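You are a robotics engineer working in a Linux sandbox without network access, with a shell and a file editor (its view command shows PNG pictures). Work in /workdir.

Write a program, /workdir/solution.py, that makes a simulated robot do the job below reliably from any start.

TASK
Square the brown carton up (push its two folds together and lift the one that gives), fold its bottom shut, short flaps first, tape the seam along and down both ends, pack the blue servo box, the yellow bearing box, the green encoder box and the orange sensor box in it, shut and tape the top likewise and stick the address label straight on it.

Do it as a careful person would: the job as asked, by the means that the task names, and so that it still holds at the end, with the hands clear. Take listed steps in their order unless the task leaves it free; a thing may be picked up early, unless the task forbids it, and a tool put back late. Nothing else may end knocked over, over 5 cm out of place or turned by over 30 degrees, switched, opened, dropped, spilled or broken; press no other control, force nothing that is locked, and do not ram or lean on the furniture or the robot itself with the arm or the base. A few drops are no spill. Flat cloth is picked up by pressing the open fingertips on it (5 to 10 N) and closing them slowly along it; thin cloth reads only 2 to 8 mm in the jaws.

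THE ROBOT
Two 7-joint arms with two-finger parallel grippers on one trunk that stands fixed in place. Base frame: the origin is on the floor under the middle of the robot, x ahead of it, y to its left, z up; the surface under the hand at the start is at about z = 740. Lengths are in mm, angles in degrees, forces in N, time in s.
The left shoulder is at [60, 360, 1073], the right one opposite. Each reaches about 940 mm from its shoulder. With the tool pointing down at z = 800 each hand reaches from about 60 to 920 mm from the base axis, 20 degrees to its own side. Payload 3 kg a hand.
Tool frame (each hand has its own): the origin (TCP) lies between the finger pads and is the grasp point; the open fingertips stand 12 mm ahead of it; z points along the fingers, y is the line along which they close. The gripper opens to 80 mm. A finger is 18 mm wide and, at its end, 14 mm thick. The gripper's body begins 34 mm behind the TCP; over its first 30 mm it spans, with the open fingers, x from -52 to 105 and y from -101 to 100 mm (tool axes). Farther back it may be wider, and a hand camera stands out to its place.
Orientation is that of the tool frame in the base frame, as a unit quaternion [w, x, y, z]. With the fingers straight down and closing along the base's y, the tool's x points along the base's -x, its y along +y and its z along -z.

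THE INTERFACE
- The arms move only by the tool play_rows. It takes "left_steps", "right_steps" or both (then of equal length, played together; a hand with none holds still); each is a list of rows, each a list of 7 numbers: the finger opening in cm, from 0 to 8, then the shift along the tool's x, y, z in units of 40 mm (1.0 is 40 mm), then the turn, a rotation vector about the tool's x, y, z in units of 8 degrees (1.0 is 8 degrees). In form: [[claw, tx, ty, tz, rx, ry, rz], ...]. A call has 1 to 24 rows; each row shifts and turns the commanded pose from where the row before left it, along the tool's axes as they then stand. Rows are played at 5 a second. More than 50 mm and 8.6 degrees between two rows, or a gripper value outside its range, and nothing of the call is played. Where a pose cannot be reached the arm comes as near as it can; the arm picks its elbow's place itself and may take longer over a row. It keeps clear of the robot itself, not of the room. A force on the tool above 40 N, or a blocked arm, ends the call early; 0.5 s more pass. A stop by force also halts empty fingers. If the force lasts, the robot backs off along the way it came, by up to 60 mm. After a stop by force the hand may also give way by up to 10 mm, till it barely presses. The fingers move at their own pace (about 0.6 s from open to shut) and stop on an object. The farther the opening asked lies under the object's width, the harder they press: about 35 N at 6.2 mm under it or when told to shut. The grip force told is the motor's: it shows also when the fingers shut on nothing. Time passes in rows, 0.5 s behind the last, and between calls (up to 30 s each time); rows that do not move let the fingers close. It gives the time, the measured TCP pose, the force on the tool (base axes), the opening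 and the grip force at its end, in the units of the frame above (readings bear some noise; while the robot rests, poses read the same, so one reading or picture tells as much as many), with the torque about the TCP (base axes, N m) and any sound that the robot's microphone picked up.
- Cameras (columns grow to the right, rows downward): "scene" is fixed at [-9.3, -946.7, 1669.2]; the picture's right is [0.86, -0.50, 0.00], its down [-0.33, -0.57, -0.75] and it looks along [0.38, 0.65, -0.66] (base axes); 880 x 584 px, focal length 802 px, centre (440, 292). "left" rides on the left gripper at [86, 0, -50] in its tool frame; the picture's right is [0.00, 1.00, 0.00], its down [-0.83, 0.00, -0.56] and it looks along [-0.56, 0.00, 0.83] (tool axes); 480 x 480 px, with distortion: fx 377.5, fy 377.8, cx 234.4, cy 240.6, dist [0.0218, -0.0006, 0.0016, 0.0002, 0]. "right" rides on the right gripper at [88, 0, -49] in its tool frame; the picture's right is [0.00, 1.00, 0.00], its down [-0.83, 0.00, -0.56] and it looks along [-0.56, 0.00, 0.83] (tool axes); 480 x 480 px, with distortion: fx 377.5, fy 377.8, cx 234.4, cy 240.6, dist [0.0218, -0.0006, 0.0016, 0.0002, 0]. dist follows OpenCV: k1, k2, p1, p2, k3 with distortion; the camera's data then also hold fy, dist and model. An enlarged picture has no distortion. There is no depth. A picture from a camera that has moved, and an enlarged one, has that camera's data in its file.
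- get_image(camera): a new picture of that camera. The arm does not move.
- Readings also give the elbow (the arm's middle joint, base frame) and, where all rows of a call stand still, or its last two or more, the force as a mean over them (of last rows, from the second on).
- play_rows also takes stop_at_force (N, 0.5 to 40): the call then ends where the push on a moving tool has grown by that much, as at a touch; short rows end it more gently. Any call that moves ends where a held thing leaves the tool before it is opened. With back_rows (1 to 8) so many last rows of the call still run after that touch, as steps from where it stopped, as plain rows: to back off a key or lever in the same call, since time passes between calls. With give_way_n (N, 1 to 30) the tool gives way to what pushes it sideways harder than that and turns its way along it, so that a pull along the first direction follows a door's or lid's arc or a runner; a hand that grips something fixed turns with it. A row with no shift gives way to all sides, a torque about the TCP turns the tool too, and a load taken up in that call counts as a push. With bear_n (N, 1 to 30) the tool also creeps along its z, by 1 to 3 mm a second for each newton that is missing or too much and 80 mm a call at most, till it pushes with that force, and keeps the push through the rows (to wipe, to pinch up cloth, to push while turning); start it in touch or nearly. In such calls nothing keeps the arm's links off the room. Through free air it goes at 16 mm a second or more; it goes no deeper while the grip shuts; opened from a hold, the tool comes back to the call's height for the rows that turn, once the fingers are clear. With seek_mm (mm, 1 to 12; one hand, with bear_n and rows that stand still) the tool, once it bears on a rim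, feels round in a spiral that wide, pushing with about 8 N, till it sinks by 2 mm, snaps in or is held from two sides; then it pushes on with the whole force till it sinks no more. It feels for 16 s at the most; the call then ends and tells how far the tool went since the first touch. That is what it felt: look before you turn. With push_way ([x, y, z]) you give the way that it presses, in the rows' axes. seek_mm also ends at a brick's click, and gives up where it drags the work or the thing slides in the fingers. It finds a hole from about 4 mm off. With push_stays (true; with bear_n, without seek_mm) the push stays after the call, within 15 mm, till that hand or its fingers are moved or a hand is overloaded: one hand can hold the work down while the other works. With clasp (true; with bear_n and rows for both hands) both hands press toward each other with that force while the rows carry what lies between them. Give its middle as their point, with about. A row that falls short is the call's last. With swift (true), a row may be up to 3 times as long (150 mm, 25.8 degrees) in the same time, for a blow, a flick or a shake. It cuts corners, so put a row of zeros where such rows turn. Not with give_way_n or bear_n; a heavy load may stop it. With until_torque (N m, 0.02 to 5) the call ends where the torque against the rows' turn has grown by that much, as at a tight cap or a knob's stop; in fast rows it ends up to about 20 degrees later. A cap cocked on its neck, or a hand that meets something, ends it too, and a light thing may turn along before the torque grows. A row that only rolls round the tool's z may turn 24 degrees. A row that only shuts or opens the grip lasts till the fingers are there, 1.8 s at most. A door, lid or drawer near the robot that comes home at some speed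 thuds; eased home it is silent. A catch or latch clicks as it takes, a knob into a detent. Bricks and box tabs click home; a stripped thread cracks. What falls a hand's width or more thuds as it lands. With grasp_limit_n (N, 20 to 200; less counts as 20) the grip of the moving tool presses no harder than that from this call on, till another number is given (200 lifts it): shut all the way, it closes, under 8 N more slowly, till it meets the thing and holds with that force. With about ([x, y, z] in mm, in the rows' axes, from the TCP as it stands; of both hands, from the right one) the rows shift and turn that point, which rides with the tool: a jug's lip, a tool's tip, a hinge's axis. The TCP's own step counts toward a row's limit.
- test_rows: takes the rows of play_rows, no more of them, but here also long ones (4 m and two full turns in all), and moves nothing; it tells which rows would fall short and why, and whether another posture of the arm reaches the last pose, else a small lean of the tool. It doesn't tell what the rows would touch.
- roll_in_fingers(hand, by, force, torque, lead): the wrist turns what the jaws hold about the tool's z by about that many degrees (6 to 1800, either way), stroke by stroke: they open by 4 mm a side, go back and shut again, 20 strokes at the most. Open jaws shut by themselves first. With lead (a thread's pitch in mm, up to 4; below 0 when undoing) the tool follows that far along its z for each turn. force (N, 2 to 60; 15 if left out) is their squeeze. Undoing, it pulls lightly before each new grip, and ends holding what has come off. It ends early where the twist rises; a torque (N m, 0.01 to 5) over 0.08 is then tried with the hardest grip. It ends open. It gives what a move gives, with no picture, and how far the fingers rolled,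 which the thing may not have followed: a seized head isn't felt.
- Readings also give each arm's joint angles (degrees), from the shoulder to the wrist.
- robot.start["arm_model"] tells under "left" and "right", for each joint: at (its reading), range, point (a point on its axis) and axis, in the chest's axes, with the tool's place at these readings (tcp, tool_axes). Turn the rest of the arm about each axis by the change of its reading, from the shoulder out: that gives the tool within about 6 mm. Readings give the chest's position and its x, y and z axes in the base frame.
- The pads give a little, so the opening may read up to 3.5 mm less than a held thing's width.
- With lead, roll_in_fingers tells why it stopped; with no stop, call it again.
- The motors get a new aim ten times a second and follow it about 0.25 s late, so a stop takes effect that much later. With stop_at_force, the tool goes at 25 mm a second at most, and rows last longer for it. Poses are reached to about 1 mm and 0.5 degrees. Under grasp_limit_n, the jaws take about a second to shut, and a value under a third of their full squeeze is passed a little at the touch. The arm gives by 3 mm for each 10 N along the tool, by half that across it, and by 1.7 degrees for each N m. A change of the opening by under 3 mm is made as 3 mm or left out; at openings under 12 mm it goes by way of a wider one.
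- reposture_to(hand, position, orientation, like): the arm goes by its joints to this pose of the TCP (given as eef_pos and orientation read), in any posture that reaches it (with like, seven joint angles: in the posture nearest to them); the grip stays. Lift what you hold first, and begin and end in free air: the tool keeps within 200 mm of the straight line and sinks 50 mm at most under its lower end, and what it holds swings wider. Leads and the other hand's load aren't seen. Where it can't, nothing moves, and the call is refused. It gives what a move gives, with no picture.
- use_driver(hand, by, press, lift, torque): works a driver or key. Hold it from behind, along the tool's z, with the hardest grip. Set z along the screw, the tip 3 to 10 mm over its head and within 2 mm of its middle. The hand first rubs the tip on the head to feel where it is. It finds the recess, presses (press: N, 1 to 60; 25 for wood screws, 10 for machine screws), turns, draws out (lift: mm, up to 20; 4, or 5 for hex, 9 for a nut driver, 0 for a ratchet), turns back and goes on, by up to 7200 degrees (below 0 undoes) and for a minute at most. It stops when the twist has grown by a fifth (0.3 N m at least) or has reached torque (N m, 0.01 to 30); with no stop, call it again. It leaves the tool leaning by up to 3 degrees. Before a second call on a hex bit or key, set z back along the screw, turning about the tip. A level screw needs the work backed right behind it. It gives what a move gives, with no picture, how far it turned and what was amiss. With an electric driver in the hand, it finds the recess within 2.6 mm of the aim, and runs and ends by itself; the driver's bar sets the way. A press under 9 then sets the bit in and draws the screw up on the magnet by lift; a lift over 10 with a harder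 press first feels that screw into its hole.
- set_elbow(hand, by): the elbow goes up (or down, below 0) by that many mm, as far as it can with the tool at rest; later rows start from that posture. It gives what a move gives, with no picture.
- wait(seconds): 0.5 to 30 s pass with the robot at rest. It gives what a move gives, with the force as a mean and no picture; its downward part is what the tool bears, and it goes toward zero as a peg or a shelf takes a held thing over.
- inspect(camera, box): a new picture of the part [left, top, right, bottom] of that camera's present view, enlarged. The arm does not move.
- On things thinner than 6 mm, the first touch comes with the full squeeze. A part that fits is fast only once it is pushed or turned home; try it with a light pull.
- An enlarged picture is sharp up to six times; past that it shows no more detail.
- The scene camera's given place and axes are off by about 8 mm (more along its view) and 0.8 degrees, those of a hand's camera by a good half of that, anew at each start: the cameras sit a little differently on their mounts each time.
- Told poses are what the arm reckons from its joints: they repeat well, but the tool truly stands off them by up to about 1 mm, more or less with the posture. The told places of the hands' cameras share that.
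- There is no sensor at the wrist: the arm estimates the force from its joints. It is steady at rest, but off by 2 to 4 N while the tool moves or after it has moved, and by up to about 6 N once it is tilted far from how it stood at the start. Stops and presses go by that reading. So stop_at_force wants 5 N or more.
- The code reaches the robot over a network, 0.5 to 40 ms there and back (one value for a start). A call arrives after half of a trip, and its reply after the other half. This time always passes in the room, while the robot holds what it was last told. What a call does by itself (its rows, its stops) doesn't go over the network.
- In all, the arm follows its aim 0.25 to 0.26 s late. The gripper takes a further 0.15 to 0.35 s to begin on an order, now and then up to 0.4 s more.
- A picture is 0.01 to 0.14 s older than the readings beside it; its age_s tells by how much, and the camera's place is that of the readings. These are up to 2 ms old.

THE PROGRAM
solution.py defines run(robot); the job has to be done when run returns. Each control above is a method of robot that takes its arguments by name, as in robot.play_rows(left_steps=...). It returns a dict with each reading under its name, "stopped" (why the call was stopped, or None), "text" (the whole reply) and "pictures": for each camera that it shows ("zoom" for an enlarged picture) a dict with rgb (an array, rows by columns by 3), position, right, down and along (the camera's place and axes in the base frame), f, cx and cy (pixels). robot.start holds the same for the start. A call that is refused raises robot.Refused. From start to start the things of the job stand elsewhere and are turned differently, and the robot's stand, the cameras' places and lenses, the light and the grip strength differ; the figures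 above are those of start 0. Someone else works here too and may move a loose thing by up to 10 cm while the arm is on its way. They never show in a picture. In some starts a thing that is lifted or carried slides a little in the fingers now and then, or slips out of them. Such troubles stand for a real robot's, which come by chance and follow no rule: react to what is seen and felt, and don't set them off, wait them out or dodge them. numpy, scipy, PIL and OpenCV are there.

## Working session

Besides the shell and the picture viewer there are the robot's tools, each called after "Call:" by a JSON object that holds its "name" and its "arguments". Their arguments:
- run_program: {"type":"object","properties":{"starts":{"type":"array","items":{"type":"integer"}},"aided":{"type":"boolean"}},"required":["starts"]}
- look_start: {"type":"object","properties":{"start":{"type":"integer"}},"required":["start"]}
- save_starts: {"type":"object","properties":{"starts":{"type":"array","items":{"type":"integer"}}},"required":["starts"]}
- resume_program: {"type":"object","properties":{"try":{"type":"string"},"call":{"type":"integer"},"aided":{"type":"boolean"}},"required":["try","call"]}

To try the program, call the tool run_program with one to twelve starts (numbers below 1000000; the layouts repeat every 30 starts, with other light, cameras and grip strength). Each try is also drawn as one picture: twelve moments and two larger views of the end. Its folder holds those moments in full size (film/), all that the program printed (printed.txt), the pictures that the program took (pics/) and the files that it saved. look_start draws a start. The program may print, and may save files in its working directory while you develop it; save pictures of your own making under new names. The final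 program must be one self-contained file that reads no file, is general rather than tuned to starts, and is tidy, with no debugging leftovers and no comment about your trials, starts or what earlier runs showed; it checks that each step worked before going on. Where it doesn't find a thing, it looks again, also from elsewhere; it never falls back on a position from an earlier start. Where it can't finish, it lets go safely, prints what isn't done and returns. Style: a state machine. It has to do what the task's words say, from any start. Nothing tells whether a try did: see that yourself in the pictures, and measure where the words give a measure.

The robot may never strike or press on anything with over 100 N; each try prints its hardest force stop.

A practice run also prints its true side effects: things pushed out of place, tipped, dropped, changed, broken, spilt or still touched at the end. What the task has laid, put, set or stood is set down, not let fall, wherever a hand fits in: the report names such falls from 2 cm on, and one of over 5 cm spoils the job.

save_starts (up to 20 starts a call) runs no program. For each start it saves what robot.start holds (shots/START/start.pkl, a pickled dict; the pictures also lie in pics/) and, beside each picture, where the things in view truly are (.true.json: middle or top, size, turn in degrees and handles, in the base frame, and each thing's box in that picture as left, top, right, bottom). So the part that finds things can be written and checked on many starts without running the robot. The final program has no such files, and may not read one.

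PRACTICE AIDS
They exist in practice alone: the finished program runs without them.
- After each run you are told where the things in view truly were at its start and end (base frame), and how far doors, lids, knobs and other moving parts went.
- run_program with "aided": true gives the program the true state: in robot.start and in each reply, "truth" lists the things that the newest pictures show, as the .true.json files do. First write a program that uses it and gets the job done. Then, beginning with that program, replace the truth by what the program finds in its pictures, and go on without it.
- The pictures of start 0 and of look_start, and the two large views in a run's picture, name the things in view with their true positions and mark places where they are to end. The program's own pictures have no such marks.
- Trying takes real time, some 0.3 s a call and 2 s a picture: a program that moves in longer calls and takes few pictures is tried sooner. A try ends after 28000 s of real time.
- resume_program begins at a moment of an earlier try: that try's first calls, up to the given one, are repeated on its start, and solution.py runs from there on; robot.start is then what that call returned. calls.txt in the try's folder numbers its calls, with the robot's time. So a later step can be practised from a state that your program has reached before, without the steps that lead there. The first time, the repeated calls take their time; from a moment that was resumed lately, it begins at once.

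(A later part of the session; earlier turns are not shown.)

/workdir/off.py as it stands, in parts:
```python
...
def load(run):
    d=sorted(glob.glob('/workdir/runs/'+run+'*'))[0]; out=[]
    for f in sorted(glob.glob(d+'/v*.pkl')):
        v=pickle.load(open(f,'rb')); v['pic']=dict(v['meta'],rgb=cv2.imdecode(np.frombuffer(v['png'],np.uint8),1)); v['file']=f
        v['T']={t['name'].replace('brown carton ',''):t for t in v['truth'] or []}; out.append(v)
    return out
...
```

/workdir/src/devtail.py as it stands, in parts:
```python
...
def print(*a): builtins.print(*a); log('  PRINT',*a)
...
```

```bash
cd /workdir; for d in runs/060_*; do echo -n "$d: "; grep -A14 'fold_both_short_flaps t=' $d/log.txt | grep CARTON | head -1 | sed 's/.*seen//' | cut -c1-150; done; echo; for d in runs/060_*; do grep -A16 'fold_short_flap t=' $d/log.txt | grep CARTON | sed 's/.*seen//' | cut -c1-150; done; echo; grep -A12 'fold_both_short_flaps t=' runs/060_start14/log.txt | cut -c1-150;  grep -m1 -A14 'fold_long_flaps t=' runs/060_start14/log.txt | cut -c1-150
```

```text
runs/060_start0:  bottom up 440.0 -211.9 h89.6 s90 [86, 86, 0, 1] 0.65 | true bottom up 439.0 -212.0 h90.0 s90 [84, 84, 0, 0] | 2s
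runs/060_start1:  bottom up 440.4 -213.5 h89.6 s90 [85, 86, 0, 0] 0.63 | true bottom up 440.0 -214.0 h90.5 s90 [84, 85, 0, 0] | 2s
runs/060_start11:  bottom up 439.6 -213.0 h90.1 s90 [84, 87, 0, 0] 0.66 | true bottom up 441.0 -212.0 h90.5 s90 [83, 85, 0, 0] | 2s
runs/060_start12:  bottom up 440.9 -210.8 h89.4 s90 [85, 87, 0, 0] 0.64 | true bottom up 440.5 -211.5 h90.3 s90 [85, 86, 0, 0] | 4s
runs/060_start13:  bottom up 441.3 -211.9 h89.7 s90 [84, 86, 0, 1] 0.66 | true bottom up 440.5 -212.5 h89.7 s90 [84, 85, 0, 0] | 4s
runs/060_start14:  bottom up 442.9 -214.9 h89.1 s90 [84, 86, 1, 0] 0.65 | true bottom up 441.0 -214.0 h89.5 s90 [83, 86, 0, 0] | 3s
runs/060_start15:  bottom up 439.4 -210.6 h88.5 s90 [83, 85, 1, 0] 0.64 | true bottom up 440.5 -211.0 h89.2 s90 [84, 86, 0, 0] | 2s
runs/060_start17:  bottom up 440.9 -209.0 h89.0 s90 [84, 85, 0, 0] 0.67 | true bottom up 441.0 -210.5 h89.5 s90 [85, 86, 0, 0] | 2s
runs/060_start18:  bottom up 440.7 -212.8 h90.0 s90 [84, 85, 0, 0] 0.63 | true bottom up 440.5 -213.0 h89.7 s90 [83, 85, 0, 0] | 2s
runs/060_start19:  bottom up 441.9 -211.5 h90.4 s90 [86, 86, -1, 1] 0.65 | true bottom up 440.0 -212.0 h90.0 s90 [84, 85, 0, 0] | 2s
runs/060_start2:  bottom up 439.6 -207.6 h89.0 s90 [88, 88, 0, 0] 0.59 | true bottom up 441.0 -212.5 h89.5 s90 [84, 85, 0, 0] | 2s
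runs/060_start3:  bottom up 439.6 -216.6 h88.8 s90 [83, 87, 1, 0] 0.64 | true bottom up 441.0 -215.5 h89.5 s90 [83, 86, 0, 0] | 4s

 upright 451.3 -179.6 h31.4 s90 [90, 2, -50, -52] 0.67 | true upright 452.0 -180.0 h31.8 s90 [88, 0, -53, -53] | 5s
 upright 455.4 -177.2 h31.4 s90 [90, 90, -50, -52] 0.70 | true upright 456.0 -177.5 h31.6 s90 [88, 88, -52, -53] | 4s
 upright 449.9 -182.0 h32.1 s90 [90, 0, -52, -50] 0.70 | true upright 451.0 -181.0 h31.8 s90 [88, 0, -53, -53] | 4s
 upright 449.5 -182.0 h32.0 s90 [90, 88, -52, -50] 0.75 | true upright 450.5 -180.5 h31.5 s90 [88, 85, -53, -53] | 4s
 upright 452.1 -180.6 h32.3 s90 [90, 0, -51, -51] 0.67 | true upright 452.0 -182.0 h31.8 s90 [90, 0, -53, -53] | 4s
 upright 455.3 -177.4 h31.9 s90 [90, 89, -52, -52] 0.71 | true upright 455.5 -179.5 h31.5 s90 [90, 86, -52, -53] | 4s
 upright 451.4 -177.2 h31.9 s90 [88, 0, -59, -52] 0.67 | true upright 453.0 -178.0 h31.8 s90 [86, 0, -62, -53] | 4s
 upright 456.3 -174.6 h31.6 s90 [88, 90, -60, -51] 0.72 | true upright 457.5 -174.0 h31.3 s90 [86, 88, -62, -52] | 4s

== #9 fold_both_short_flaps t=158 call 69 cpu 23
164.5 fold_both_short_flaps:985 l [443 -36 980] e [ 0.4 -0.1  0. ] F [-1.   0.5  1. ] op 80.0 q [37, 7, 9, 124, -1, 49, 46]
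164.5 fold_both_short_flaps:985 r [ 440 -393  980] e [-0.1 -0.  -0.2] F [-2.4 -2.7 -0.2] op 79.6 q [-26, -23, 22, 156, 12, 46, -13]
167.6 fold_both_short_flaps:986 l [443 -81 906] e [-0.  -2.3  3.2] F [-1.5 -1.7  5.4] op 80.0 q [40, 19, 10, 120, -4, 41, 51]
167.6 fold_both_short_flaps:986 r [ 441 -348  906] e [0.  1.5 1.4] F [1.3 3.8 3. ] op 79.8 q [-24, -12, 28, 159, 11, 32, -6]
176.7 fold_both_short_flaps:988 l [443 -41 980] e [-0.3  0.4 -0.4] F [0.1 0.5 0.7] op 80.0 q [37, 7, 9, 124, -2, 49, 47]
176.7 fold_both_short_flaps:988 r [ 440 -388  980] e [-0.   0.5 -0.3] F [-0.5 -0.1 -0.7] op 79.6 q [-27, -23, 23, 156, 12, 46, -13]
177.6 fold_both_short_flaps:989 l [ 443  -31 1040] e [ 0.7 -0.2 -0.4] F [-0.4  1.  -0.2] op 80.0 q [36, 2, 9, 121, 0, 57, 45]
177.6 fold_both_short_flaps:989 r [ 440 -398 1040] e [-0.3  0.2 -0.4] F [-0.3 -0.7 -1.5] op 79.6 q [-26, -29, 20, 151, 11, 57, -15]
== #10 survey t=178 call 76 cpu 23
180.2 aim_camera:766 Sl [ 395  -19 1196] e [-0.1 -0.   0.2] F [ 0.2  1.2 -0.5] op 80.0 q [46, -18, 0, 123, 9, 62, -34]
181.1 aim_camera:767 l [ 395  -19 1196] e [ 0.  -0.1  0. ] F [ 0.6  1.2 -0.3] op 80.0 q [46, -18, 0, 123, 9, 62, -34]
184.3 aim_camera:766 Sr [ 489 -410 1196] e [-0.3 -0.1  0.2] F [-1.5  1.4 -1.1] op 79.6 q [-9, -19, -4, 120, 13, 86, -118]
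== #13 fold_long_flaps t=207 call 92 cpu 29
210.4 fold_long_flaps:1026 l [ 380  -49 1081] e [-0.9  0.1  0.1] F [0.1 0.3 1.1] op 69.9 q [44, -14, 8, 140, 8, 33, -13]
210.4 fold_long_flaps:1026 r [ 538 -309 1081] e [-0.4  0.2  0.2] F [-2.1  0.3  0.5] op 69.5 q [2, -5, -3, 122, 19, 76, -129]
211.9 fold_long_flaps:1027 l [399 -81 988] e [ 0.3 -0.5 -0.4] F [0.  0.4 1.9] op 69.9 q [43, 1, 9, 139, 6, 18, -12]
211.9 fold_long_flaps:1027 r [ 519 -277  988] e [-0.7  0.5 -0.4] F [-1.2 -1.2 -0.3] op 69.5 q [4, -2, -1, 133, 22, 61, -130]
  ?? stopped in row 9 (left hand) the force on the tool passed its limit at 48 N (the readings are from after the stop); the commanded pose is now the
  stopped: stopped in row 9 (left hand): the force on the tool passed its limit at 48 N (the readings are from after the stop); the commanded pose is 
214.2 fold_long_flaps:1030 l [ 424 -122  981] e [0. 0. 0.] F [-5.3  4.5  6.7] op 69.9 q [44, 9, 9, 130, 3, 20, -9]
214.2 fold_long_flaps:1030 r [ 501 -245  983] e [0. 0. 0.] F [ 0.5 -5.3  2.4] op 69.5 q [7, -4, 2, 137, 23, 58, -127]
  PRINT fold_long_flaps: stopped in row 9 (left hand): the force on the tool passed its limit at 48 N (the readings are from after the stop); the comm
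== #14 recover t=214 call 97 cpu 29
217.4 recover:748 Gl [ 424 -122  981] e [ 0.1  0.1 -0.3] F [-4.2  3.8  4.9] op 79.8 gf 0.1 q [44, 9, 9, 130, 3, 19, -9]
218.7 recover:751 l [ 421 -117 1030] e [ 0.2 -0.  -2.1] F [-0.4  0.9  0.1] op 80.0 q [43, 3, 10, 129, 4, 26, -9]
219.6 recover:748 Gr [ 501 -245  983] e [-1.8  1.8 -2.2] F [-1.2 -1.5  0.7] op 79.6 gf 0.0 q [7, -4, 2, 137, 24, 58, -127]
220.9 recover:751 r [ 504 -249 1030] e [-1.8  1.4 -2. ] F [-0.6  0.7 -2.5] op 79.6 q [6, -8, 1, 134, 22, 64, -125]
```

```bash
cd /workdir; grep -n -m1 'pick_box t=' runs/060_start15/log.txt; awk '/pick_box t=/{f=1} f' runs/060_start15/log.txt | grep -v aim_camera | cut -c1-190 | head -90
```

```text
251:== #28 pick_box t=447 call 201 cpu 47
== #28 pick_box t=447 call 201 cpu 47
454.5 see_boxes:1149 Sl [ 400  450 1120] e [-0.2 -0.1  0.4] F [-0.5 -0.9  0.4] op 79.9 q [-15, -38, 0, 146, 0, 71, -15]
  BOX v39 green [356.8 179.9 764.8] h-89.3 tilt 0 0.85 | true [358.0, 179.0, 766.0] h-89.0 tilt 0
  BOX v39 blue [442.8 180.7 768. ] h-89.4 tilt 0 0.87 | true [444.0, 180.0, 769.0] h-89.0 tilt 0
  BOX v39 orange [357.8  85.  766.5] h90.4 tilt 1 0.90 | true [358.0, 84.0, 767.0] h-89.0 tilt 0
  BOX v39 yellow [443.9  85.8 762.2] h90.4 tilt 1 0.85 | true [444.0, 85.0, 763.0] h-89.0 tilt 0
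488.0 pick_box:1190 Sr [357 180 978] e [-0.7 -0.3 -0.3] F [ 0.7  0.3 -0.1] op 79.9 q [74, 14, -8, 120, -48, 42, -79]
489.6 pick_box:1191 r [357 180 838] e [-0.6  0.6 -0.2] F [ 1.  -0.4 -0.3] op 79.9 q [74, 30, -10, 117, -59, 32, -63]
  CLOSE v40 [356.8 179.9 764.8] h-89.3 tilt 0 -> None
  PRINT pick_box: it is no longer where it was seen
== #29 recover t=490 call 215 cpu 67
492.5 recover:748 Gl [ 400  450 1120] e [ 0.3 -0.1  0.3] F [-0.6  0.3  0.9] op 79.9 gf 0.1 q [-15, -37, 0, 146, 0, 71, -15]
493.2 recover:748 Gr [357 180 838] e [-0.6  0.5 -0.1] F [ 0.9 -0.5 -0.4] op 79.9 gf 0.1 q [74, 30, -10, 117, -59, 32, -63]
496.4 recover:751 r [ 348  180 1030] e [-0.1 -0.2 -0.1] F [ 0.1  0.6 -1.2] op 79.9 q [73, 9, -5, 118, -45, 48, -83]
== #30 survey t=496 call 220 cpu 67
  CARTON v42 seen upright 438.6 -205.0 h-1.0 s90 [1, 1, -50, -51] 0.68 | true upright 440.0 -205.5 h-0.8 s90 [0, 0, -53, -53] | 4s
== #31 count_boxes t=505 call 224 cpu 71
== #32 pick_box t=505 call 224 cpu 71
510.7 see_boxes:1149 Sl [ 400  450 1120] e [0.  0.6 0.7] F [ 0.1 -0.5  0.1] op 79.9 q [-14, -37, -1, 146, 0, 71, -15]
  BOX v45 green [383.2 165.5 764.7] h-85.6 tilt 1 0.85 | true [384.0, 165.0, 766.0] h-86.0 tilt 0
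  BOX v45 blue [442.8 180.8 767.6] h90.3 tilt 0 0.87 | true [444.0, 180.0, 769.0] h-89.0 tilt 0
  BOX v45 orange [357.9  84.9 766.1] h-89.2 tilt 0 0.89 | true [358.0, 84.0, 767.0] h-89.0 tilt 0
  BOX v45 yellow [444.   85.8 762.1] h-89.8 tilt 1 0.83 | true [444.0, 85.0, 763.0] h-89.0 tilt 0
544.7 pick_box:1190 Sr [443 181 984] e [-0.   0.1  0.7] F [-0.2 -0.1 -0.6] op 79.9 q [73, 20, -15, 112, -43, 38, -89]
546.2 pick_box:1191 r [443 181 844] e [-0.1  0.  -0.5] F [ 0.  -0.3 -0.3] op 79.9 q [75, 36, -19, 110, -50, 26, -76]
  CLOSE v46 [442.8 180.8 767.6] h90.3 tilt 0 -> [440.6 180.  767.6] h90.3 tilt 0
547.1 pick_box:1194 r [441 180 819] e [ 0.3 -0.1  0.2] F [0.3 0.3 0.2] op 79.9 q [75, 38, -19, 110, -51, 24, -73]
549.4 pick_box:1195 r [441 180 784] e [-0.2  0.1  0.2] F [ 1.4  1.3 -0.7] op 79.9 q [75, 43, -20, 108, -52, 22, -70]
550.9 pick_box:1198 Gr [441 180 784] e [ 0.1  0.  -0.1] F [ 0.8  1.9 -0.6] op 69.9 gf 26.2 q [75, 43, -20, 108, -52, 22, -70]
552.2 pick_box:1202 r [441 180 844] e [ 0.6 -0.3 -0.4] F [-0.7  0.8 -1.7] op 69.9 q [74, 35, -18, 111, -51, 26, -75]
553.7 pick_box:1203 r [441 180 994] e [-0.   0.2 -0.4] F [ 1.4  0.2 -1.8] op 69.9 q [73, 18, -14, 112, -42, 39, -89]
== #33 stow_box t=554 call 244 cpu 91
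558.0 stow_box:1231 r [ 438 -244  990] e [-0.6 -0.5  0.4] F [ 1.6 -0.9 -0.8] op 69.9 q [62, -11, -32, 142, -36, 73, -38]
560.7 stow_box:1234 Sr [ 438 -244  990] e [-0.7  0.5  0.2] F [ 0.7  0.1 -0.4] op 69.9 q [-5, -11, 34, 143, -26, 67, -47]
569.0 set_box_down:1211 r [ 438 -244  798] e [-0.7 -0.3 -0.1] F [ 1.7 -1.9 -2.5] op 69.9 q [-5, 21, 30, 141, -54, 54, -18]
  ?? stopped in row 7 (right hand) the force on the tool changed by as much as was asked; the commanded pose now lies on the row's line, as far along as the tool got
  stopped: stopped in row 7 (right hand): the force on the tool changed by as much as was asked; the commanded pose now lies on the row's line, as far along as the tool got
571.0 set_box_down:1212 r [ 438 -244  782] e [0. 0. 0.] F [ 2.1 -1.   1.6] op 69.9 q [-4, 24, 29, 140, -57, 54, -15]
572.1 set_box_down:1215 Gr [ 438 -244  782] e [0. 0. 0.] F [ 2.2 -1.4  1.2] op 79.9 gf 0.1 q [-4, 24, 29, 140, -57, 54, -15]
575.4 set_box_down:1217 r [ 438 -244  990] e [ 0.  -0.1  0.6] F [ 1.4 -0.8 -1. ] op 79.9 q [-5, -11, 34, 143, -26, 67, -47]
== #34 survey t=575 call 250 cpu 91
  CARTON v48 seen upright 438.6 -204.6 h-1.2 s90 [1, 0, -50, -51] 0.66 | true upright 440.0 -205.5 h-0.8 s90 [0, 0, -53, -53] | 3s
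== #35 count_boxes t=582 call 254 cpu 93
588.0 see_boxes:1149 Sl [ 400  450 1120] e [ 0.4 -0.4  0.2] F [-0.2  0.2  0.4] op 79.9 q [-14, -37, 0, 146, 0, 71, -14]
  BOX v51 green None  | true [384.0, 165.0, 766.0] h-86.0 tilt 0
  BOX v51 blue [ 437.3 -246.2  767.2] h-0.7 tilt 1 0.77 | true [437.0, -247.0, 767.0] h179.0 tilt 0
  BOX v51 orange None  | true [358.0, 84.0, 767.0] h-89.0 tilt 0
  BOX v51 yellow None  | true [444.0, 85.0, 763.0] h-89.0 tilt 0
== #36 pick_box t=598 call 265 cpu 99
604.0 see_boxes:1149 Sl [ 400  450 1120] e [ 0.3 -0.2  0.2] F [-1.1  0.4  0.6] op 79.9 q [-14, -37, 0, 146, 0, 71, -14]
  BOX v54 green [383.3 165.3 765. ] h94.3 tilt 0 0.85 | true [384.0, 165.0, 766.0] h-86.0 tilt 0
  BOX v54 orange [358.   85.  766.8] h90.7 tilt 0 0.90 | true [358.0, 84.0, 767.0] h-89.0 tilt 0
  BOX v54 yellow [443.9  85.8 762.7] h90.2 tilt 1 0.84 | true [444.0, 85.0, 763.0] h-89.0 tilt 0
622.5 pick_box:1190 Sr [383 165 978] e [-0.6  0.1 -0.1] F [ 1.  -2.   0.6] op 79.9 q [67, 37, -4, 77, -15, 96, -29]
624.1 pick_box:1191 r [383 165 838] e [-0.2  0.3 -0. ] F [ 1.3 -0.2  0. ] op 79.9 q [66, 48, -3, 81, -15, 83, -25]
  CLOSE v55 [383.3 165.3 765. ] h94.3 tilt 0 -> [381.7 166.5 765. ] h94.2 tilt 0
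625.4 pick_box:1194 r [382 167 813] e [-0.2  0.1  0.1] F [ 1.3 -0.3 -0.8] op 63.6 q [66, 50, -3, 80, -15, 81, -24]
627.8 pick_box:1195 r [382 167 778] e [-0.4 -0.1 -0.4] F [ 0.8 -0.9 -0.5] op 63.6 q [67, 54, -4, 79, -14, 78, -24]
629.4 pick_box:1198 Gr [382 167 778] e [-0.1 -0.2 -0.3] F [ 1.  -0.9 -0.4] op 41.8 gf 26.1 q [67, 54, -4, 79, -14, 78, -24]
630.7 pick_box:1202 r [382 167 838] e [-0.1 -0.7 -0.6] F [ 2.  -0.5 -1.6] op 41.8 q [67, 47, -4, 81, -14, 83, -25]
  ?? right hand out of reach, approached as far as the arm can row 5 (row 5: the arm would meet the other arm; short by 24.0 mm and 0.0 degrees)
632.2 pick_box:1203 r [381 166 964] e [0. 0. 0.] F [ 1.8 -1.2 -1. ] op 41.8 q [67, 38, -3, 78, -15, 95, -28]
  PRINT pick_box: right hand out of reach, approached as far as the arm can: row 5 (row 5: the arm would meet the other arm; short by 24.0 mm and 0.0 degrees)
== #37 recover t=632 call 284 cpu 107
635.0 recover:748 Gl [ 400  450 1120] e [ 0.4 -0.3  0.2] F [-0.8  2.   1.5] op 79.9 gf 0.1 q [-14, -37, 0, 146, 0, 71, -14]
  ?? right hand out of reach, approached as far as the arm can row 2 (row 2: the arm would meet the other arm; short by 13.0 mm and 0.0 degrees)
635.9 recover:751 r [381 166 964] e [0. 0. 0.] F [ 1.8 -1.2 -0.9] op 41.8 q [67, 38, -3, 78, -15, 95, -28]
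  PRINT recover: right hand out of reach, approached as far as the arm can: row 2 (row 2: the arm would meet the other arm; short by 13.0 mm and 0.0 degrees)
== #38 recover t=636 call 287 cpu 107
638.6 recover:748 Gl [ 400  450 1120] e [ 0.3 -0.3  0.2] F [-0.7  2.   1.5] op 79.9 gf 0.1 q [-14, -37, 0, 146, 0, 71, -14]
  ?? right hand out of reach, approached as far as the arm can row 2 (row 2: the arm would meet the other arm; short by 13.0 mm and 0.0 degrees)
639.5 recover:751 r [381 166 964] e [0. 0. 0.] F [ 1.8 -1.2 -1. ] op 41.8 q [67, 38, -3, 78, -15, 95, -28]
  PRINT recover: right hand out of reach, approached as far as the arm can: row 2 (row 2: the arm would meet the other arm; short by 13.0 mm and 0.0 degrees)
== #39 recover t=640 call 290 cpu 107
642.2 recover:748 Gl [ 400  450 1120] e [ 0.3 -0.3  0.2] F [-0.7  2.   1.6] op 79.9 gf 0.1 q [-14, -37, 0, 146, 0, 71, -14]
  ?? right hand out of reach, approached as far as the arm can row 2 (row 2: the arm would meet the other arm; short by 13.0 mm and 0.0 degrees)
643.2 recover:751 r [381 166 964] e [0. 0. 0.] F [ 1.6 -1.3 -0.9] op 41.8 q [67, 38, -3, 78, -15, 95, -28]
  PRINT recover: right hand out of reach, approached as far as the arm can: row 2 (row 2: the arm would meet the other arm; short by 13.0 mm and 0.0 degrees)
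== #40 recover t=643 call 293 cpu 107
```

```bash
cd /workdir; cat > t9.py <<'E'
import sys,glob,pickle,numpy as np
for d in sorted(glob.glob('runs/'+sys.argv[1]+'*')):
    last={}
    for f in sorted(glob.glob(d+'/v*.pkl')):
        v=pickle.load(open(f,'rb'))
        for t in v['truth'] or []:
            n=t['name']
            if n.startswith('brown') or 'centre' not in t: continue
            c=np.array(t['centre'])
            if n in last and np.linalg.norm(c-last[n][0])>4 and not('box' in n and c[1]<-100) and not ('label' in n and c[1]<-100): print(d[5:],n,last[n][1],last[n][0],'->',f[-7:-4],v['tag'],c,t.get('yaw'))
            last[n]=(c,f[-7:-4]+' '+v['tag'])
E
python3 t9.py 060 | cut -c1-170; python3 t9.py 057 | cut -c1-170
```

```text
060_start11 red tape gun 012 survey [ 462. -492.  769.] -> 023 take_gun [ 462. -498.  769.] -6.0
060_start12 yellow bearing box 014 survey [427.  61. 763.] -> 015 survey [404.  80. 763.] -85.0
060_start15 green encoder box 039 pick_box [358. 179. 766.] -> 040 pick_box [384. 165. 766.] -86.0
060_start15 green encoder box 055 pick_box [384. 165. 766.] -> 056 recover [381. 165. 952.] -86.0
060_start18 yellow bearing box 016 survey [437.  68. 763.] -> 017 survey [410.  82. 763.] -82.0
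060_start19 red tape gun 012 survey [ 453. -511.  769.] -> 023 take_gun [ 452. -516.  769.] -7.0
060_start3 red tape gun 024 take_gun [ 455. -527.  769.] -> 027 take_gun [ 458. -541.  769.] 11.0
060_start3 red tape gun 028 take_gun [ 458. -541.  769.] -> 035 survey [ 456. -529.  769.] 10.0
060_start3 orange sensor box 062 pick_box [338.  67. 767.] -> 063 survey [331. -43. 764.] -108.0
060_start3 red tape gun 112 take_gun [ 453. -530.  769.] -> 113 recover [ 463. -550.  769.] 2.0
057_start4 red tape gun 023 tape/bottom [ 444. -552.  769.] -> 024 tape/bottom [ 543. -562.  887.] -6.0
057_start4 red tape gun 024 tape/bottom [ 543. -562.  887.] -> 025 tape/bottom [ 544. -563. 1088.] -6.0
057_start4 red tape gun 025 tape/bottom [ 544. -563. 1088.] -> 026 tape/bottom [ 445. -552.  769.] -6.0
057_start4 green encoder box 036 pack/top [336. 169. 766.] -> 037 pack/top [334. 169. 824.] -83.0
057_start5 red tape gun 025 tape/bottom [ 461. -546.  769.] -> 026 tape/bottom [ 560. -539.  888.] 4.0
057_start5 red tape gun 026 tape/bottom [ 560. -539.  888.] -> 027 tape/bottom [ 561. -539. 1087.] 4.0
057_start5 red tape gun 027 tape/bottom [ 561. -539. 1087.] -> 028 tape/bottom [ 465. -545.  769.] 4.0
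057_start5 green encoder box 038 pack/top [329. 181. 766.] -> 039 pack/top [262. 174. 763.] -88.0
057_start6 red tape gun 025 tape/bottom [ 436. -563.  769.] -> 026 tape/bottom [ 529. -527.  887.] 21.0
057_start6 red tape gun 026 tape/bottom [ 529. -527.  887.] -> 027 tape/bottom [ 530. -527. 1087.] 21.0
057_start6 red tape gun 027 tape/bottom [ 530. -527. 1087.] -> 028 tape/bottom [ 439. -562.  769.] 21.0
057_start6 green encoder box 038 pack/top [338. 157. 766.] -> 039 pack/top [337. 158. 824.] -94.0
057_start6 blue servo box 041 pack/top [424. 151. 769.] -> 042 pack/top [424. 151. 828.] -94.0
057_start6 yellow bearing box 044 pack/top [416.  56. 763.] -> 045 pack/top [416.  57. 822.] -94.0
057_start6 orange sensor box 047 pack/top [330.  63. 767.] -> 048 pack/top [330.  63. 827.] -94.0
057_start6 red tape gun 060 tape/top [ 439. -562.  769.] -> 061 tape/top [ 532. -526.  888.] 21.0
057_start6 red tape gun 061 tape/top [ 532. -526.  888.] -> 062 tape/top [ 532. -526. 1089.] 21.0
057_start6 red tape gun 062 tape/top [ 532. -526. 1089.] -> 063 tape/top [ 437. -563.  769.] 21.0
057_start6 address label 067 label/top [529. 131. 815.] -> 068 label/top [497. 141. 886.] -106.0
057_start7 red tape gun 023 tape/bottom [ 439. -541.  769.] -> 024 tape/bottom [ 535. -513.  888.] 16.0
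057_start7 red tape gun 024 tape/bottom [ 535. -513.  888.] -> 025 tape/bottom [ 535. -513. 1087.] 16.0
057_start7 red tape gun 025 tape/bottom [ 535. -513. 1087.] -> 026 tape/bottom [ 441. -542.  769.] 16.0
057_start7 green encoder box 036 pack/top [361. 187. 766.] -> 037 pack/top [360. 187. 824.] -89.0
057_start8 red tape gun 023 tape/bottom [ 442. -551.  769.] -> 024 tape/bottom [ 538. -527.  888.] 14.0
057_start8 red tape gun 024 tape/bottom [ 538. -527.  888.] -> 025 tape/bottom [ 539. -526. 1088.] 14.0
057_start8 red tape gun 025 tape/bottom [ 539. -526. 1088.] -> 026 tape/bottom [ 443. -551.  769.] 14.0
057_start8 green encoder box 036 pack/top [329. 170. 766.] -> 037 pack/top [328. 170. 825.] -86.0
057_start9 red tape gun 023 tape/bottom [ 445. -531.  769.] -> 024 tape/bottom [ 542. -511.  887.] 12.0
057_start9 red tape gun 024 tape/bottom [ 542. -511.  887.] -> 025 tape/bottom [ 543. -511. 1088.] 11.0
057_start9 red tape gun 025 tape/bottom [ 543. -511. 1088.] -> 026 tape/bottom [ 446. -532.  769.] 12.0
057_start9 green encoder box 036 pack/top [355. 176. 766.] -> 037 pack/top [353. 177. 825.] -86.0
```

```bash
cd /workdir; for s in 11 13; do awk '/stick_label t=/{f=1} f' runs/060_start$s/log.txt | grep -v aim_camera | grep -v '^  ??' | cut -c1-150 | head -24; done; grep -h CLOSE runs/060_*/log.txt | grep '769\. ' | cut -c1-110 | head -5
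```

```text
== #70 stick_label t=1124 call 542 cpu 172
1126.6 stick_label:1280 r [ 486 -221  987] e [-0.8  0.3 -0.5] F [ 0.3  1.8 -0.8] op 0.3 q [50, -20, -36, 157, -14, 20, -97]
1127.7 stick_label:1281 r [ 486 -221  932] e [-0.5 -0.1  0.2] F [1.1 2.7 0.6] op 0.3 q [59, -10, -44, 159, -5, 9, -104]
1132.3 stick_label:1282 r [ 459 -239  869] e [1.  0.4 2. ] F [ 3.4  4.2 10.4] op 0.3 q [118, -7, -99, 164, 17, -5, -123]
1133.8 stick_label:1283 r [ 467 -234  872] e [-0.5 -0.4 -0.2] F [-0.9  1.5 -2. ] op 20.5 q [121, -6, -103, 162, 17, -3, -123]
1137.3 stick_label:1285 r [ 452 -243  920] e [-0.5 -0.2 -0.3] F [ 0.4  1.3 -1.2] op 20.5 q [46, -13, -32, 166, -1, 6, -109]
  stopped: stopped in row 4 (right hand): the force on the tool passed its limit at 40 N (the readings are from after the stop); the commanded pose is
1138.5 stick_label:1288 r [ 472 -231  881] e [0. 0. 0.] F [-0.1  0.6  0. ] op 0.0 q [49, 0, -32, 153, 4, 22, -108]
  PRINT stick_label: stopped in row 4 (right hand): the force on the tool passed its limit at 40 N (the readings are from after the stop); the command
== #71 recover t=1138 call 548 cpu 173
1141.3 recover:748 Gl [ 400  450 1120] e [0.  0.1 0.4] F [ 1.2 -1.4  0.1] op 79.7 gf 0.1 q [-14, -37, 0, 146, 0, 71, -15]
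1142.2 recover:748 Gr [ 472 -231  881] e [0.  0.3 0. ] F [ 0.5  0.5 -0.3] op 12.1 gf 0.0 q [49, 0, -32, 153, 4, 22, -109]
1144.7 recover:751 r [ 471 -232 1030] e [-1.1 -0.5  0. ] F [-0.2  1.2 -1.3] op 12.1 q [44, -22, -26, 147, -11, 49, -97]
== #72 survey t=1145 call 552 cpu 173
  CARTON v108 seen upright 446.7 -182.3 h33.0 s90 [89, 89, 90, 90] 0.60 | true upright 448.5 -182.0 h32.0 s90 [90, 90, 90, 90] | 4s
== #73 check_label t=1153 call 556 cpu 177
  LABEL v110 [ 477.2 -225.7  845.5] h32.7 tilt 0 0.94 | true [479.0, -226.0, 845.0] h-58.0 tilt 0
  PRINT The carton is packed, taped and labelled.
== #74 recover t=1164 call 563 cpu 178
== #61 stick_label t=1062 call 494 cpu 166
1064.4 stick_label:1280 r [ 495 -219  987] e [-3.4 -0.1  3.9] F [-1.5 -0.9  0.1] op 0.2 q [53, -20, -39, 156, -16, 20, -94]
1065.5 stick_label:1281 r [ 495 -219  932] e [-2.3  0.7  3.7] F [-0.9 -0.9  0.4] op 0.2 q [62, -10, -47, 158, -6, 9, -102]
1070.0 stick_label:1282 r [ 467 -236  869] e [-2.2  0.2  3.3] F [-0.9 -0.3 -0.3] op 0.2 q [120, -7, -103, 163, 15, -5, -121]
1071.5 stick_label:1283 r [ 475 -231  872] e [-2.5  0.9  3.8] F [-1.3 -0.3  0. ] op 20.2 q [124, -6, -106, 162, 15, -3, -120]
1075.0 stick_label:1285 r [ 460 -240  920] e [-2.4  0.4  3.1] F [-1.  -0.7 -0.3] op 20.2 q [46, -12, -33, 165, -3, 6, -106]
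1076.7 stick_label:1288 r [ 485 -225  870] e [-2.1  0.7  3.5] F [ 0.6  0.5 -0.2] op 0.0 q [51, 5, -32, 148, 6, 27, -109]
  stopped: stopped in row 10 (right hand): the force on the tool changed by as much as was asked; the commanded pose now lies on the row's line, as fa
1079.2 stick_label:1289 r [ 483 -224  858] e [0. 0. 0.] F [ 0.8 -1.3  1.1] op 0.0 q [50, 8, -31, 148, 10, 25, -111]
1079.9 stick_label:1290 r [ 485 -225  870] e [ 0.2 -0.4 -0.3] F [-2.2 -0.7 -0.3] op 0.0 q [51, 6, -32, 148, 7, 27, -109]
1081.6 stick_label:1288 r [ 485 -225  870] e [ 0.3 -0.4 -0.2] F [-1.6 -0.6  0. ] op 26.0 q [51, 6, -32, 148, 6, 28, -108]
  stopped: stopped in row 8 (right hand): the force on the tool changed by as much as was asked; the commanded pose now lies on the row's line, as far
1083.7 stick_label:1289 r [ 486 -225  858] e [0. 0. 0.] F [-1.  -0.7  0.5] op 26.0 q [50, 8, -31, 148, 9, 26, -110]
1084.4 stick_label:1290 r [ 485 -225  870] e [-0.3  0.1 -0.1] F [-1.  -0.7  0.7] op 26.0 q [50, 6, -32, 148, 6, 27, -109]
1086.1 stick_label:1288 r [ 485 -225  870] e [-0.3  0.1 -0.1] F [-0.9 -0.7  0.7] op 49.9 q [50, 6, -31, 148, 6, 27, -109]
  stopped: stopped in row 8 (right hand): the force on the tool changed by as much as was asked; the commanded pose now lies on the row's line, as far
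1088.2 stick_label:1289 r [ 485 -224  858] e [0. 0. 0.] F [-0.7 -1.1  1.6] op 49.9 q [49, 8, -30, 148, 9, 25, -111]
1089.0 stick_label:1290 r [ 485 -225  870] e [-0.4  0.1 -0.4] F [-1.   0.2  0.7] op 49.9 q [50, 6, -31, 148, 7, 27, -110]
1090.1 stick_label:1291 r [ 485 -225  990] e [-0.1 -0.8 -0.4] F [-1.5 -1.1  0.9] op 49.9 q [48, -13, -30, 144, -8, 47, -99]
== #62 check_label t=1090 call 509 cpu 166
  LABEL v96 [ 483.9 -224.9  845.5] h32.0 tilt 0 0.94 | true [483.0, -226.0, 845.0] h-59.0 tilt 0
  PRINT The carton is packed, taped and labelled.
== #63 recover t=1098 call 514 cpu 167
1101.1 recover:748 Gl [ 400  450 1120] e [-0.3  0.2  0.2] F [-0.1 -0.8 -1.1] op 80.1 gf 0.1 q [-14, -38, 0, 146, 0, 71, -15]
  CLOSE v24 [ 345.9 -529.7  769. ] h-2.5 tilt 0 -> [ 344.7 -530.1  769. ] h-1.6 tilt 0
  CLOSE v84 [ 347.1 -531.5  769. ] h-2.3 tilt 0 -> [ 345.5 -531.9  769. ] h-1.5 tilt 0
  CLOSE v26 [ 338.9 -534.5  769. ] h3.0 tilt 0 -> [ 339.7 -534.1  769. ] h3.5 tilt 0
  CLOSE v32 [ 341.8 -536.1  769. ] h3.3 tilt 0 -> [ 342.6 -535.3  769. ] h3.5 tilt 0
  CLOSE v38 [ 340.8 -536.2  769. ] h3.4 tilt 0 -> [ 341.6 -535.8  769. ] h3.9 tilt 0
```

```bash
cd /workdir; cat t8.py; for f in runs/062_start3/v0{24,25,26,27,28,29,30}.pkl; do python3 -c "
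import pickle,sys;v=pickle.load(open('$f','rb'));print('$f',v['hand'],v['tag'],v['pose'][0],v['opening'])"; done; python3 t8.py 062_start3 24 26 28 27
```

```text
from off import *
vs={int(v['file'][-7:-4]):v for v in load(sys.argv[1])}
show([np.ascontiguousarray(np.rot90(vs[int(n)]['pic']['rgb'],2)) for n in sys.argv[2:]],4,330 if len(sys.argv)>4 else 480)
runs/062_start3/v024.pkl right take_gun [ 402.5 -545.2 1070.3] 79.8
runs/062_start3/v025.pkl right inhand [ 540.4 -540.8 1118.6] 21.9
runs/062_start3/v026.pkl left inhand [ 493.5  -72.8 1259.3] 79.7
runs/062_start3/v027.pkl right inhand [ 633.6 -207.7 1213.9] 21.9
runs/062_start3/v028.pkl left inhand [ 449.5 -191.8 1272.1] 79.7
runs/062_start3/v029.pkl right inhand [ 633.7 -207.9 1214.1] 21.9
runs/062_start3/v030.pkl right take_gun [ 402.3 -545.2 1069.9] 79.8
```

View /workdir/m.png

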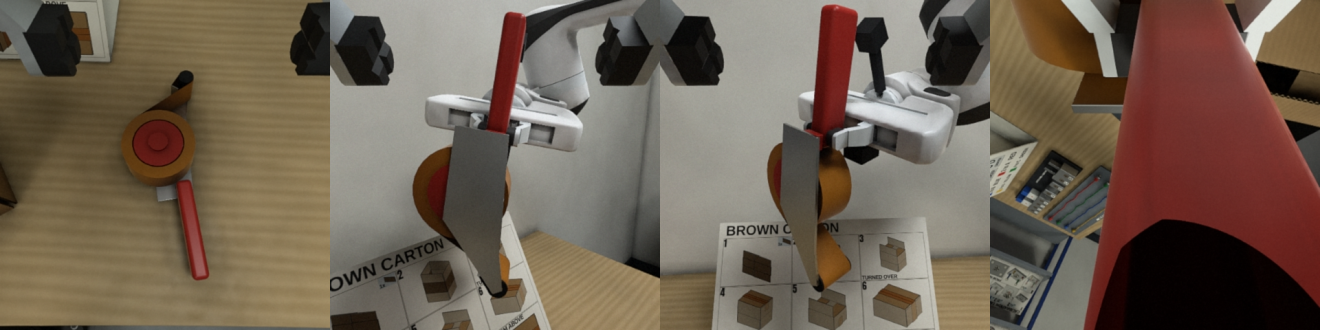

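```bash
cd /workdir; cat off.py | head -50; grep -h -B0 CLOSE runs/060_start{11,17,3}/log.txt | cut -c1-110; grep -h 'GUN v' runs/060_*/log.txt | awk '{print}' | sed 's/array//' | cut -c1-130 | head -50 | awk 'NR%3==1'
```

```text
# offline helpers: load the program's parts and dumped views
import pickle,glob,sys,os,time
import numpy as np, cv2
np.set_printoptions(precision=1,suppress=True,linewidth=200)
exec(open('/workdir/src/core.py').read()+open('/workdir/src/sight.py').read(),globals())
def load(run):
    d=sorted(glob.glob('/workdir/runs/'+run+'*'))[0]; out=[]
    for f in sorted(glob.glob(d+'/v*.pkl')):
        v=pickle.load(open(f,'rb')); v['pic']=dict(v['meta'],rgb=cv2.imdecode(np.frombuffer(v['png'],np.uint8),1)); v['file']=f
        v['T']={t['name'].replace('brown carton ',''):t for t in v['truth'] or []}; out.append(v)
    return out
def mounts_of(run,vs=None):
    d=sorted(glob.glob('/workdir/runs/'+run+'*'))[0]; f='/workdir/cal/%s.pkl'%d.split('_')[-1]
    if not os.path.exists(f):
        os.makedirs('/workdir/cal',exist_ok=True)
        pickle.dump(mount_errors([(v['hand'],View(v['pic'])) for v in (vs or load(run)) if v['tag']=='calib'])[0],open(f,'wb'))
    return pickle.load(open(f,'rb'))
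def gains_of(run,vs):
    d=sorted(glob.glob('/workdir/runs/'+run+'*'))[0]; f='/workdir/cal/g%s.pkl'%d.split('_')[-1]
    if not os.path.exists(f): pickle.dump({h:colour_gains([View(v['pic']) for v in vs if v['tag']=='calib' and v['hand']==h]) for h in HANDS},open(f,'wb'))
    return pickle.load(open(f,'rb'))
def views(run):
    vs=load(run); m=mounts_of(run,vs)
    G=gains_of(run,vs)
    for v in vs: v['view']=View(v['pic'],m[v['hand']],G[v['hand']])
    return vs
def ortho(view,o,ex,ey,xr,yr,res=0.5,grid=10):
    xs=np.arange(xr[0],xr[1],res); ys=np.arange(yr[1],yr[0],-res)
    P=np.array(o,float)+xs[None,:,None]*np.array(ex,float)+ys[:,None,None]*np.array(ey,float)
    uv=view.project(P).astype(np.float32); im=cv2.remap(view.rgb,uv[...,0],uv[...,1],cv2.INTER_CUBIC)
    if grid:
        ov=im.copy()
        for g in range(int(np.ceil(xr[0]/grid))*grid,int(xr[1]),grid):
            c=int(round((g-xr[0])/res)); cv2.line(ov,(c,0),(c,im.shape[0]),(0,255,255) if g%50==0 else (255,255,255),1)
        for g in range(int(np.ceil(yr[0]/grid))*grid,int(yr[1]),grid):
            c=int(round((yr[1]-g)/res)); cv2.line(ov,(0,c),(im.shape[1],c),(0,255,255) if g%50==0 else (255,255,255),1)
        im=cv2.addWeighted(ov,.3,im,.7,0)
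        for g in range(int(np.ceil(xr[0]/50))*50,int(xr[1]),50): cv2.putText(im,str(g),(int((g-xr[0])/res),12),0,.45,(255,255,0),1)
        for g in range(int(np.ceil(yr[0]/50))*50,int(yr[1]),50): cv2.putText(im,str(g),(0,int((yr[1]-g)/res)),0,.45,(255,255,0),1)
    return im
def show(ims,cols=3,w=None,f='/workdir/m.png'):
    if w: ims=[cv2.resize(i,(w,int(i.shape[0]*w/i.shape[1])),interpolation=cv2.INTER_AREA if w<i.shape[1] else cv2.INTER_CUBIC) for i in ims]
    H=max(i.shape[0] for i in ims); W=max(i.shape[1] for i in ims); M=np.zeros((H*((len(ims)+cols-1)//cols),W*min(cols,len(ims)),3),np.uint8)
    for k,i in enumerate(ims): M[k//cols*H:k//cols*H+i.shape[0],k%cols*W:k%cols*W+i.shape[1]]=i
    cv2.imwrite(f,M[...,::-1])
def cases(pat):
    for d in sorted(glob.glob('/workdir/runs/'+pat+'*')):
        name=os.path.basename(d); cs=sorted(glob.glob(d+'/c[0-9]*.pkl'))
        if not cs: continue
        vs={int(v['file'][-7:-4]):v for v in views(name)}
  CLOSE v24 [ 371.2 -505.6  769. ] h-5.0 tilt 0 -> [ 379.  -506.4  769. ] h-5.0 tilt 0
--
  CLOSE v40 [351.4 209.3 765.9] h-98.9 tilt 0 -> [349.6 208.9 765.9] h-98.9 tilt 0
--
  CLOSE v49 [436.7 196.1 768.5] h81.5 tilt 1 -> [433.7 194.9 768.5] h80.8 tilt 1
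--
  CLOSE v58 [337.  114.9 767.9] h81.3 tilt 0 -> [334.  115.3 767.9] h81.3 tilt 0
--
  CLOSE v67 [422.3 102.2 762.3] h81.5 tilt 1 -> [418.5 101.8 762.3] h80.8 tilt 1
--
  CLOSE v84 [ 371.5 -505.6  769. ] h-4.6 tilt 0 -> None
--
  CLOSE v88 [ 372.1 -506.1  769. ] h-4.5 tilt 0 -> None
--
  CLOSE v92 [ 371.5 -505.8  769. ] h-4.4 tilt 0 -> None
--
  CLOSE v96 [ 372.4 -506.   769. ] h-4.3 tilt 0 -> [ 380.  -506.4  769. ] h-4.5 tilt 0
--
  CLOSE v24 [ 356.4 -586.1  769. ] h16.9 tilt 0 -> None
--
  CLOSE v28 [ 356.9 -586.1  769. ] h16.9 tilt 0 -> None
--
  CLOSE v32 [ 357.1 -585.8  769. ] h16.8 tilt 0 -> None
--
  CLOSE v36 [ 356.8 -586.   769. ] h17.0 tilt 0 -> None
--
  CLOSE v40 [ 356.4 -586.4  769. ] h16.9 tilt 0 -> None
--
  CLOSE v24 [ 372.1 -560.2  769. ] h9.7 tilt 0 -> [ 375.9 -562.4  769. ] h10.0 tilt 0
--
  CLOSE v28 [ 376.6 -576.   769. ] h11.4 tilt 0 -> [ 380.  -578.2  769. ] h12.1 tilt 0
--
  CLOSE v44 [341.1 160.6 765.1] h87.7 tilt 1 -> [339.7 163.6 765.1] h86.9 tilt 1
--
  CLOSE v53 [427.1 157.  769.2] h-92.1 tilt 2 -> [425.3 160.4 769.2] h-92.8 tilt 2
--
  CLOSE v62 [337.2  65.5 765.9] h-92.2 tilt 1 -> [336.   68.9 765.9] h-93.0 tilt 1
--
  CLOSE v71 [423.2  61.9 761.9] h87.6 tilt 0 -> [422.   65.7 761.9] h87.6 tilt 0
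--
  CLOSE v80 [330.9 -44.3 761.5] h-17.8 tilt 1 -> None
--
  CLOSE v89 [330.9 -44.3 762.1] h-18.3 tilt 1 -> [333.9 -43.9 762.1] h-19.1 tilt 1
--
  CLOSE v106 [ 373.8 -562.   769. ] h10.3 tilt 0 -> [ 376.8 -564.6  769. ] h10.5 tilt 0
--
  CLOSE v112 [ 370.8 -563.2  769. ] h10.3 tilt 0 -> [ 373.  -565.8  769. ] h10.3 tilt 0
  GUN v23 [ 345.9 -529.7  769. ] h-2.5 tilt 0 0.85 | true (([ 346.4, -529.4,  769. ]), -2.0, 0)
  GUN v31 [ 341.8 -536.1  769. ] h3.3 tilt 0 0.85 | true (([ 341. , -535.1,  769. ]), 3.0, 0)
  GUN v49 [ 341.  -535.7  769. ] h3.4 tilt 0 0.84 | true (([ 341. , -535.1,  769. ]), 3.0, 0)
  GUN v87 [ 372.1 -506.1  769. ] h-4.5 tilt 0 0.77 | true (([ 373.8, -506.8,  769. ]), -5.0, 0)
  GUN v25 [ 360.8 -536.3  769. ] h0.4 tilt 0 0.85 | true (([ 358. , -536.5,  769. ]), 0.0, 0)
  GUN v43 [ 362.1 -537.1  769. ] h0.7 tilt 0 0.83 | true (([ 359.3, -538. ,  769. ]), 1.0, 0)
  GUN v83 [ 339.  -551.6  769. ] h0.6 tilt 0 0.85 | true (([ 338. , -552.5,  769. ]), 0.0, 0)
  GUN v27 [ 356.9 -586.1  769. ] h16.9 tilt 0 0.76 | true (([ 355. , -586.5,  769. ]), 17.0, 0)
  GUN v39 [ 356.4 -586.4  769. ] h16.9 tilt 0 0.76 | true (([ 355. , -586.5,  769. ]), 17.0, 0)
  GUN v39 [ 382.7 -564.6  769. ] h12.9 tilt 0 0.80 | true (([ 382.2, -565.8,  769. ]), 13.0, 0)
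  GUN v23 [ 363.9 -521.5  769. ] h-6.8 tilt 0 0.83 | true (([ 362.5, -522.6,  769. ]), -7.0, 0)
  GUN v41 [ 366.7 -521.3  769. ] h-6.8 tilt 0 0.82 | true (([ 365.5, -522.6,  769. ]), -7.0, 0)
  GUN v29 [ 347.  -545.7  769. ] h-12.4 tilt 0 0.85 | true (([ 348.3, -545.3,  769. ]), -13.0, 0)
  GUN v47 [ 346.4 -545.3  769. ] h-12.3 tilt 0 0.85 | true (([ 347.3, -545.3,  769. ]), -13.0, 0)
  GUN v105 [ 373.8 -562.   769. ] h10.3 tilt 0 0.82 | true (([ 372.4, -561.5,  769. ]), 10.0, 0)
```

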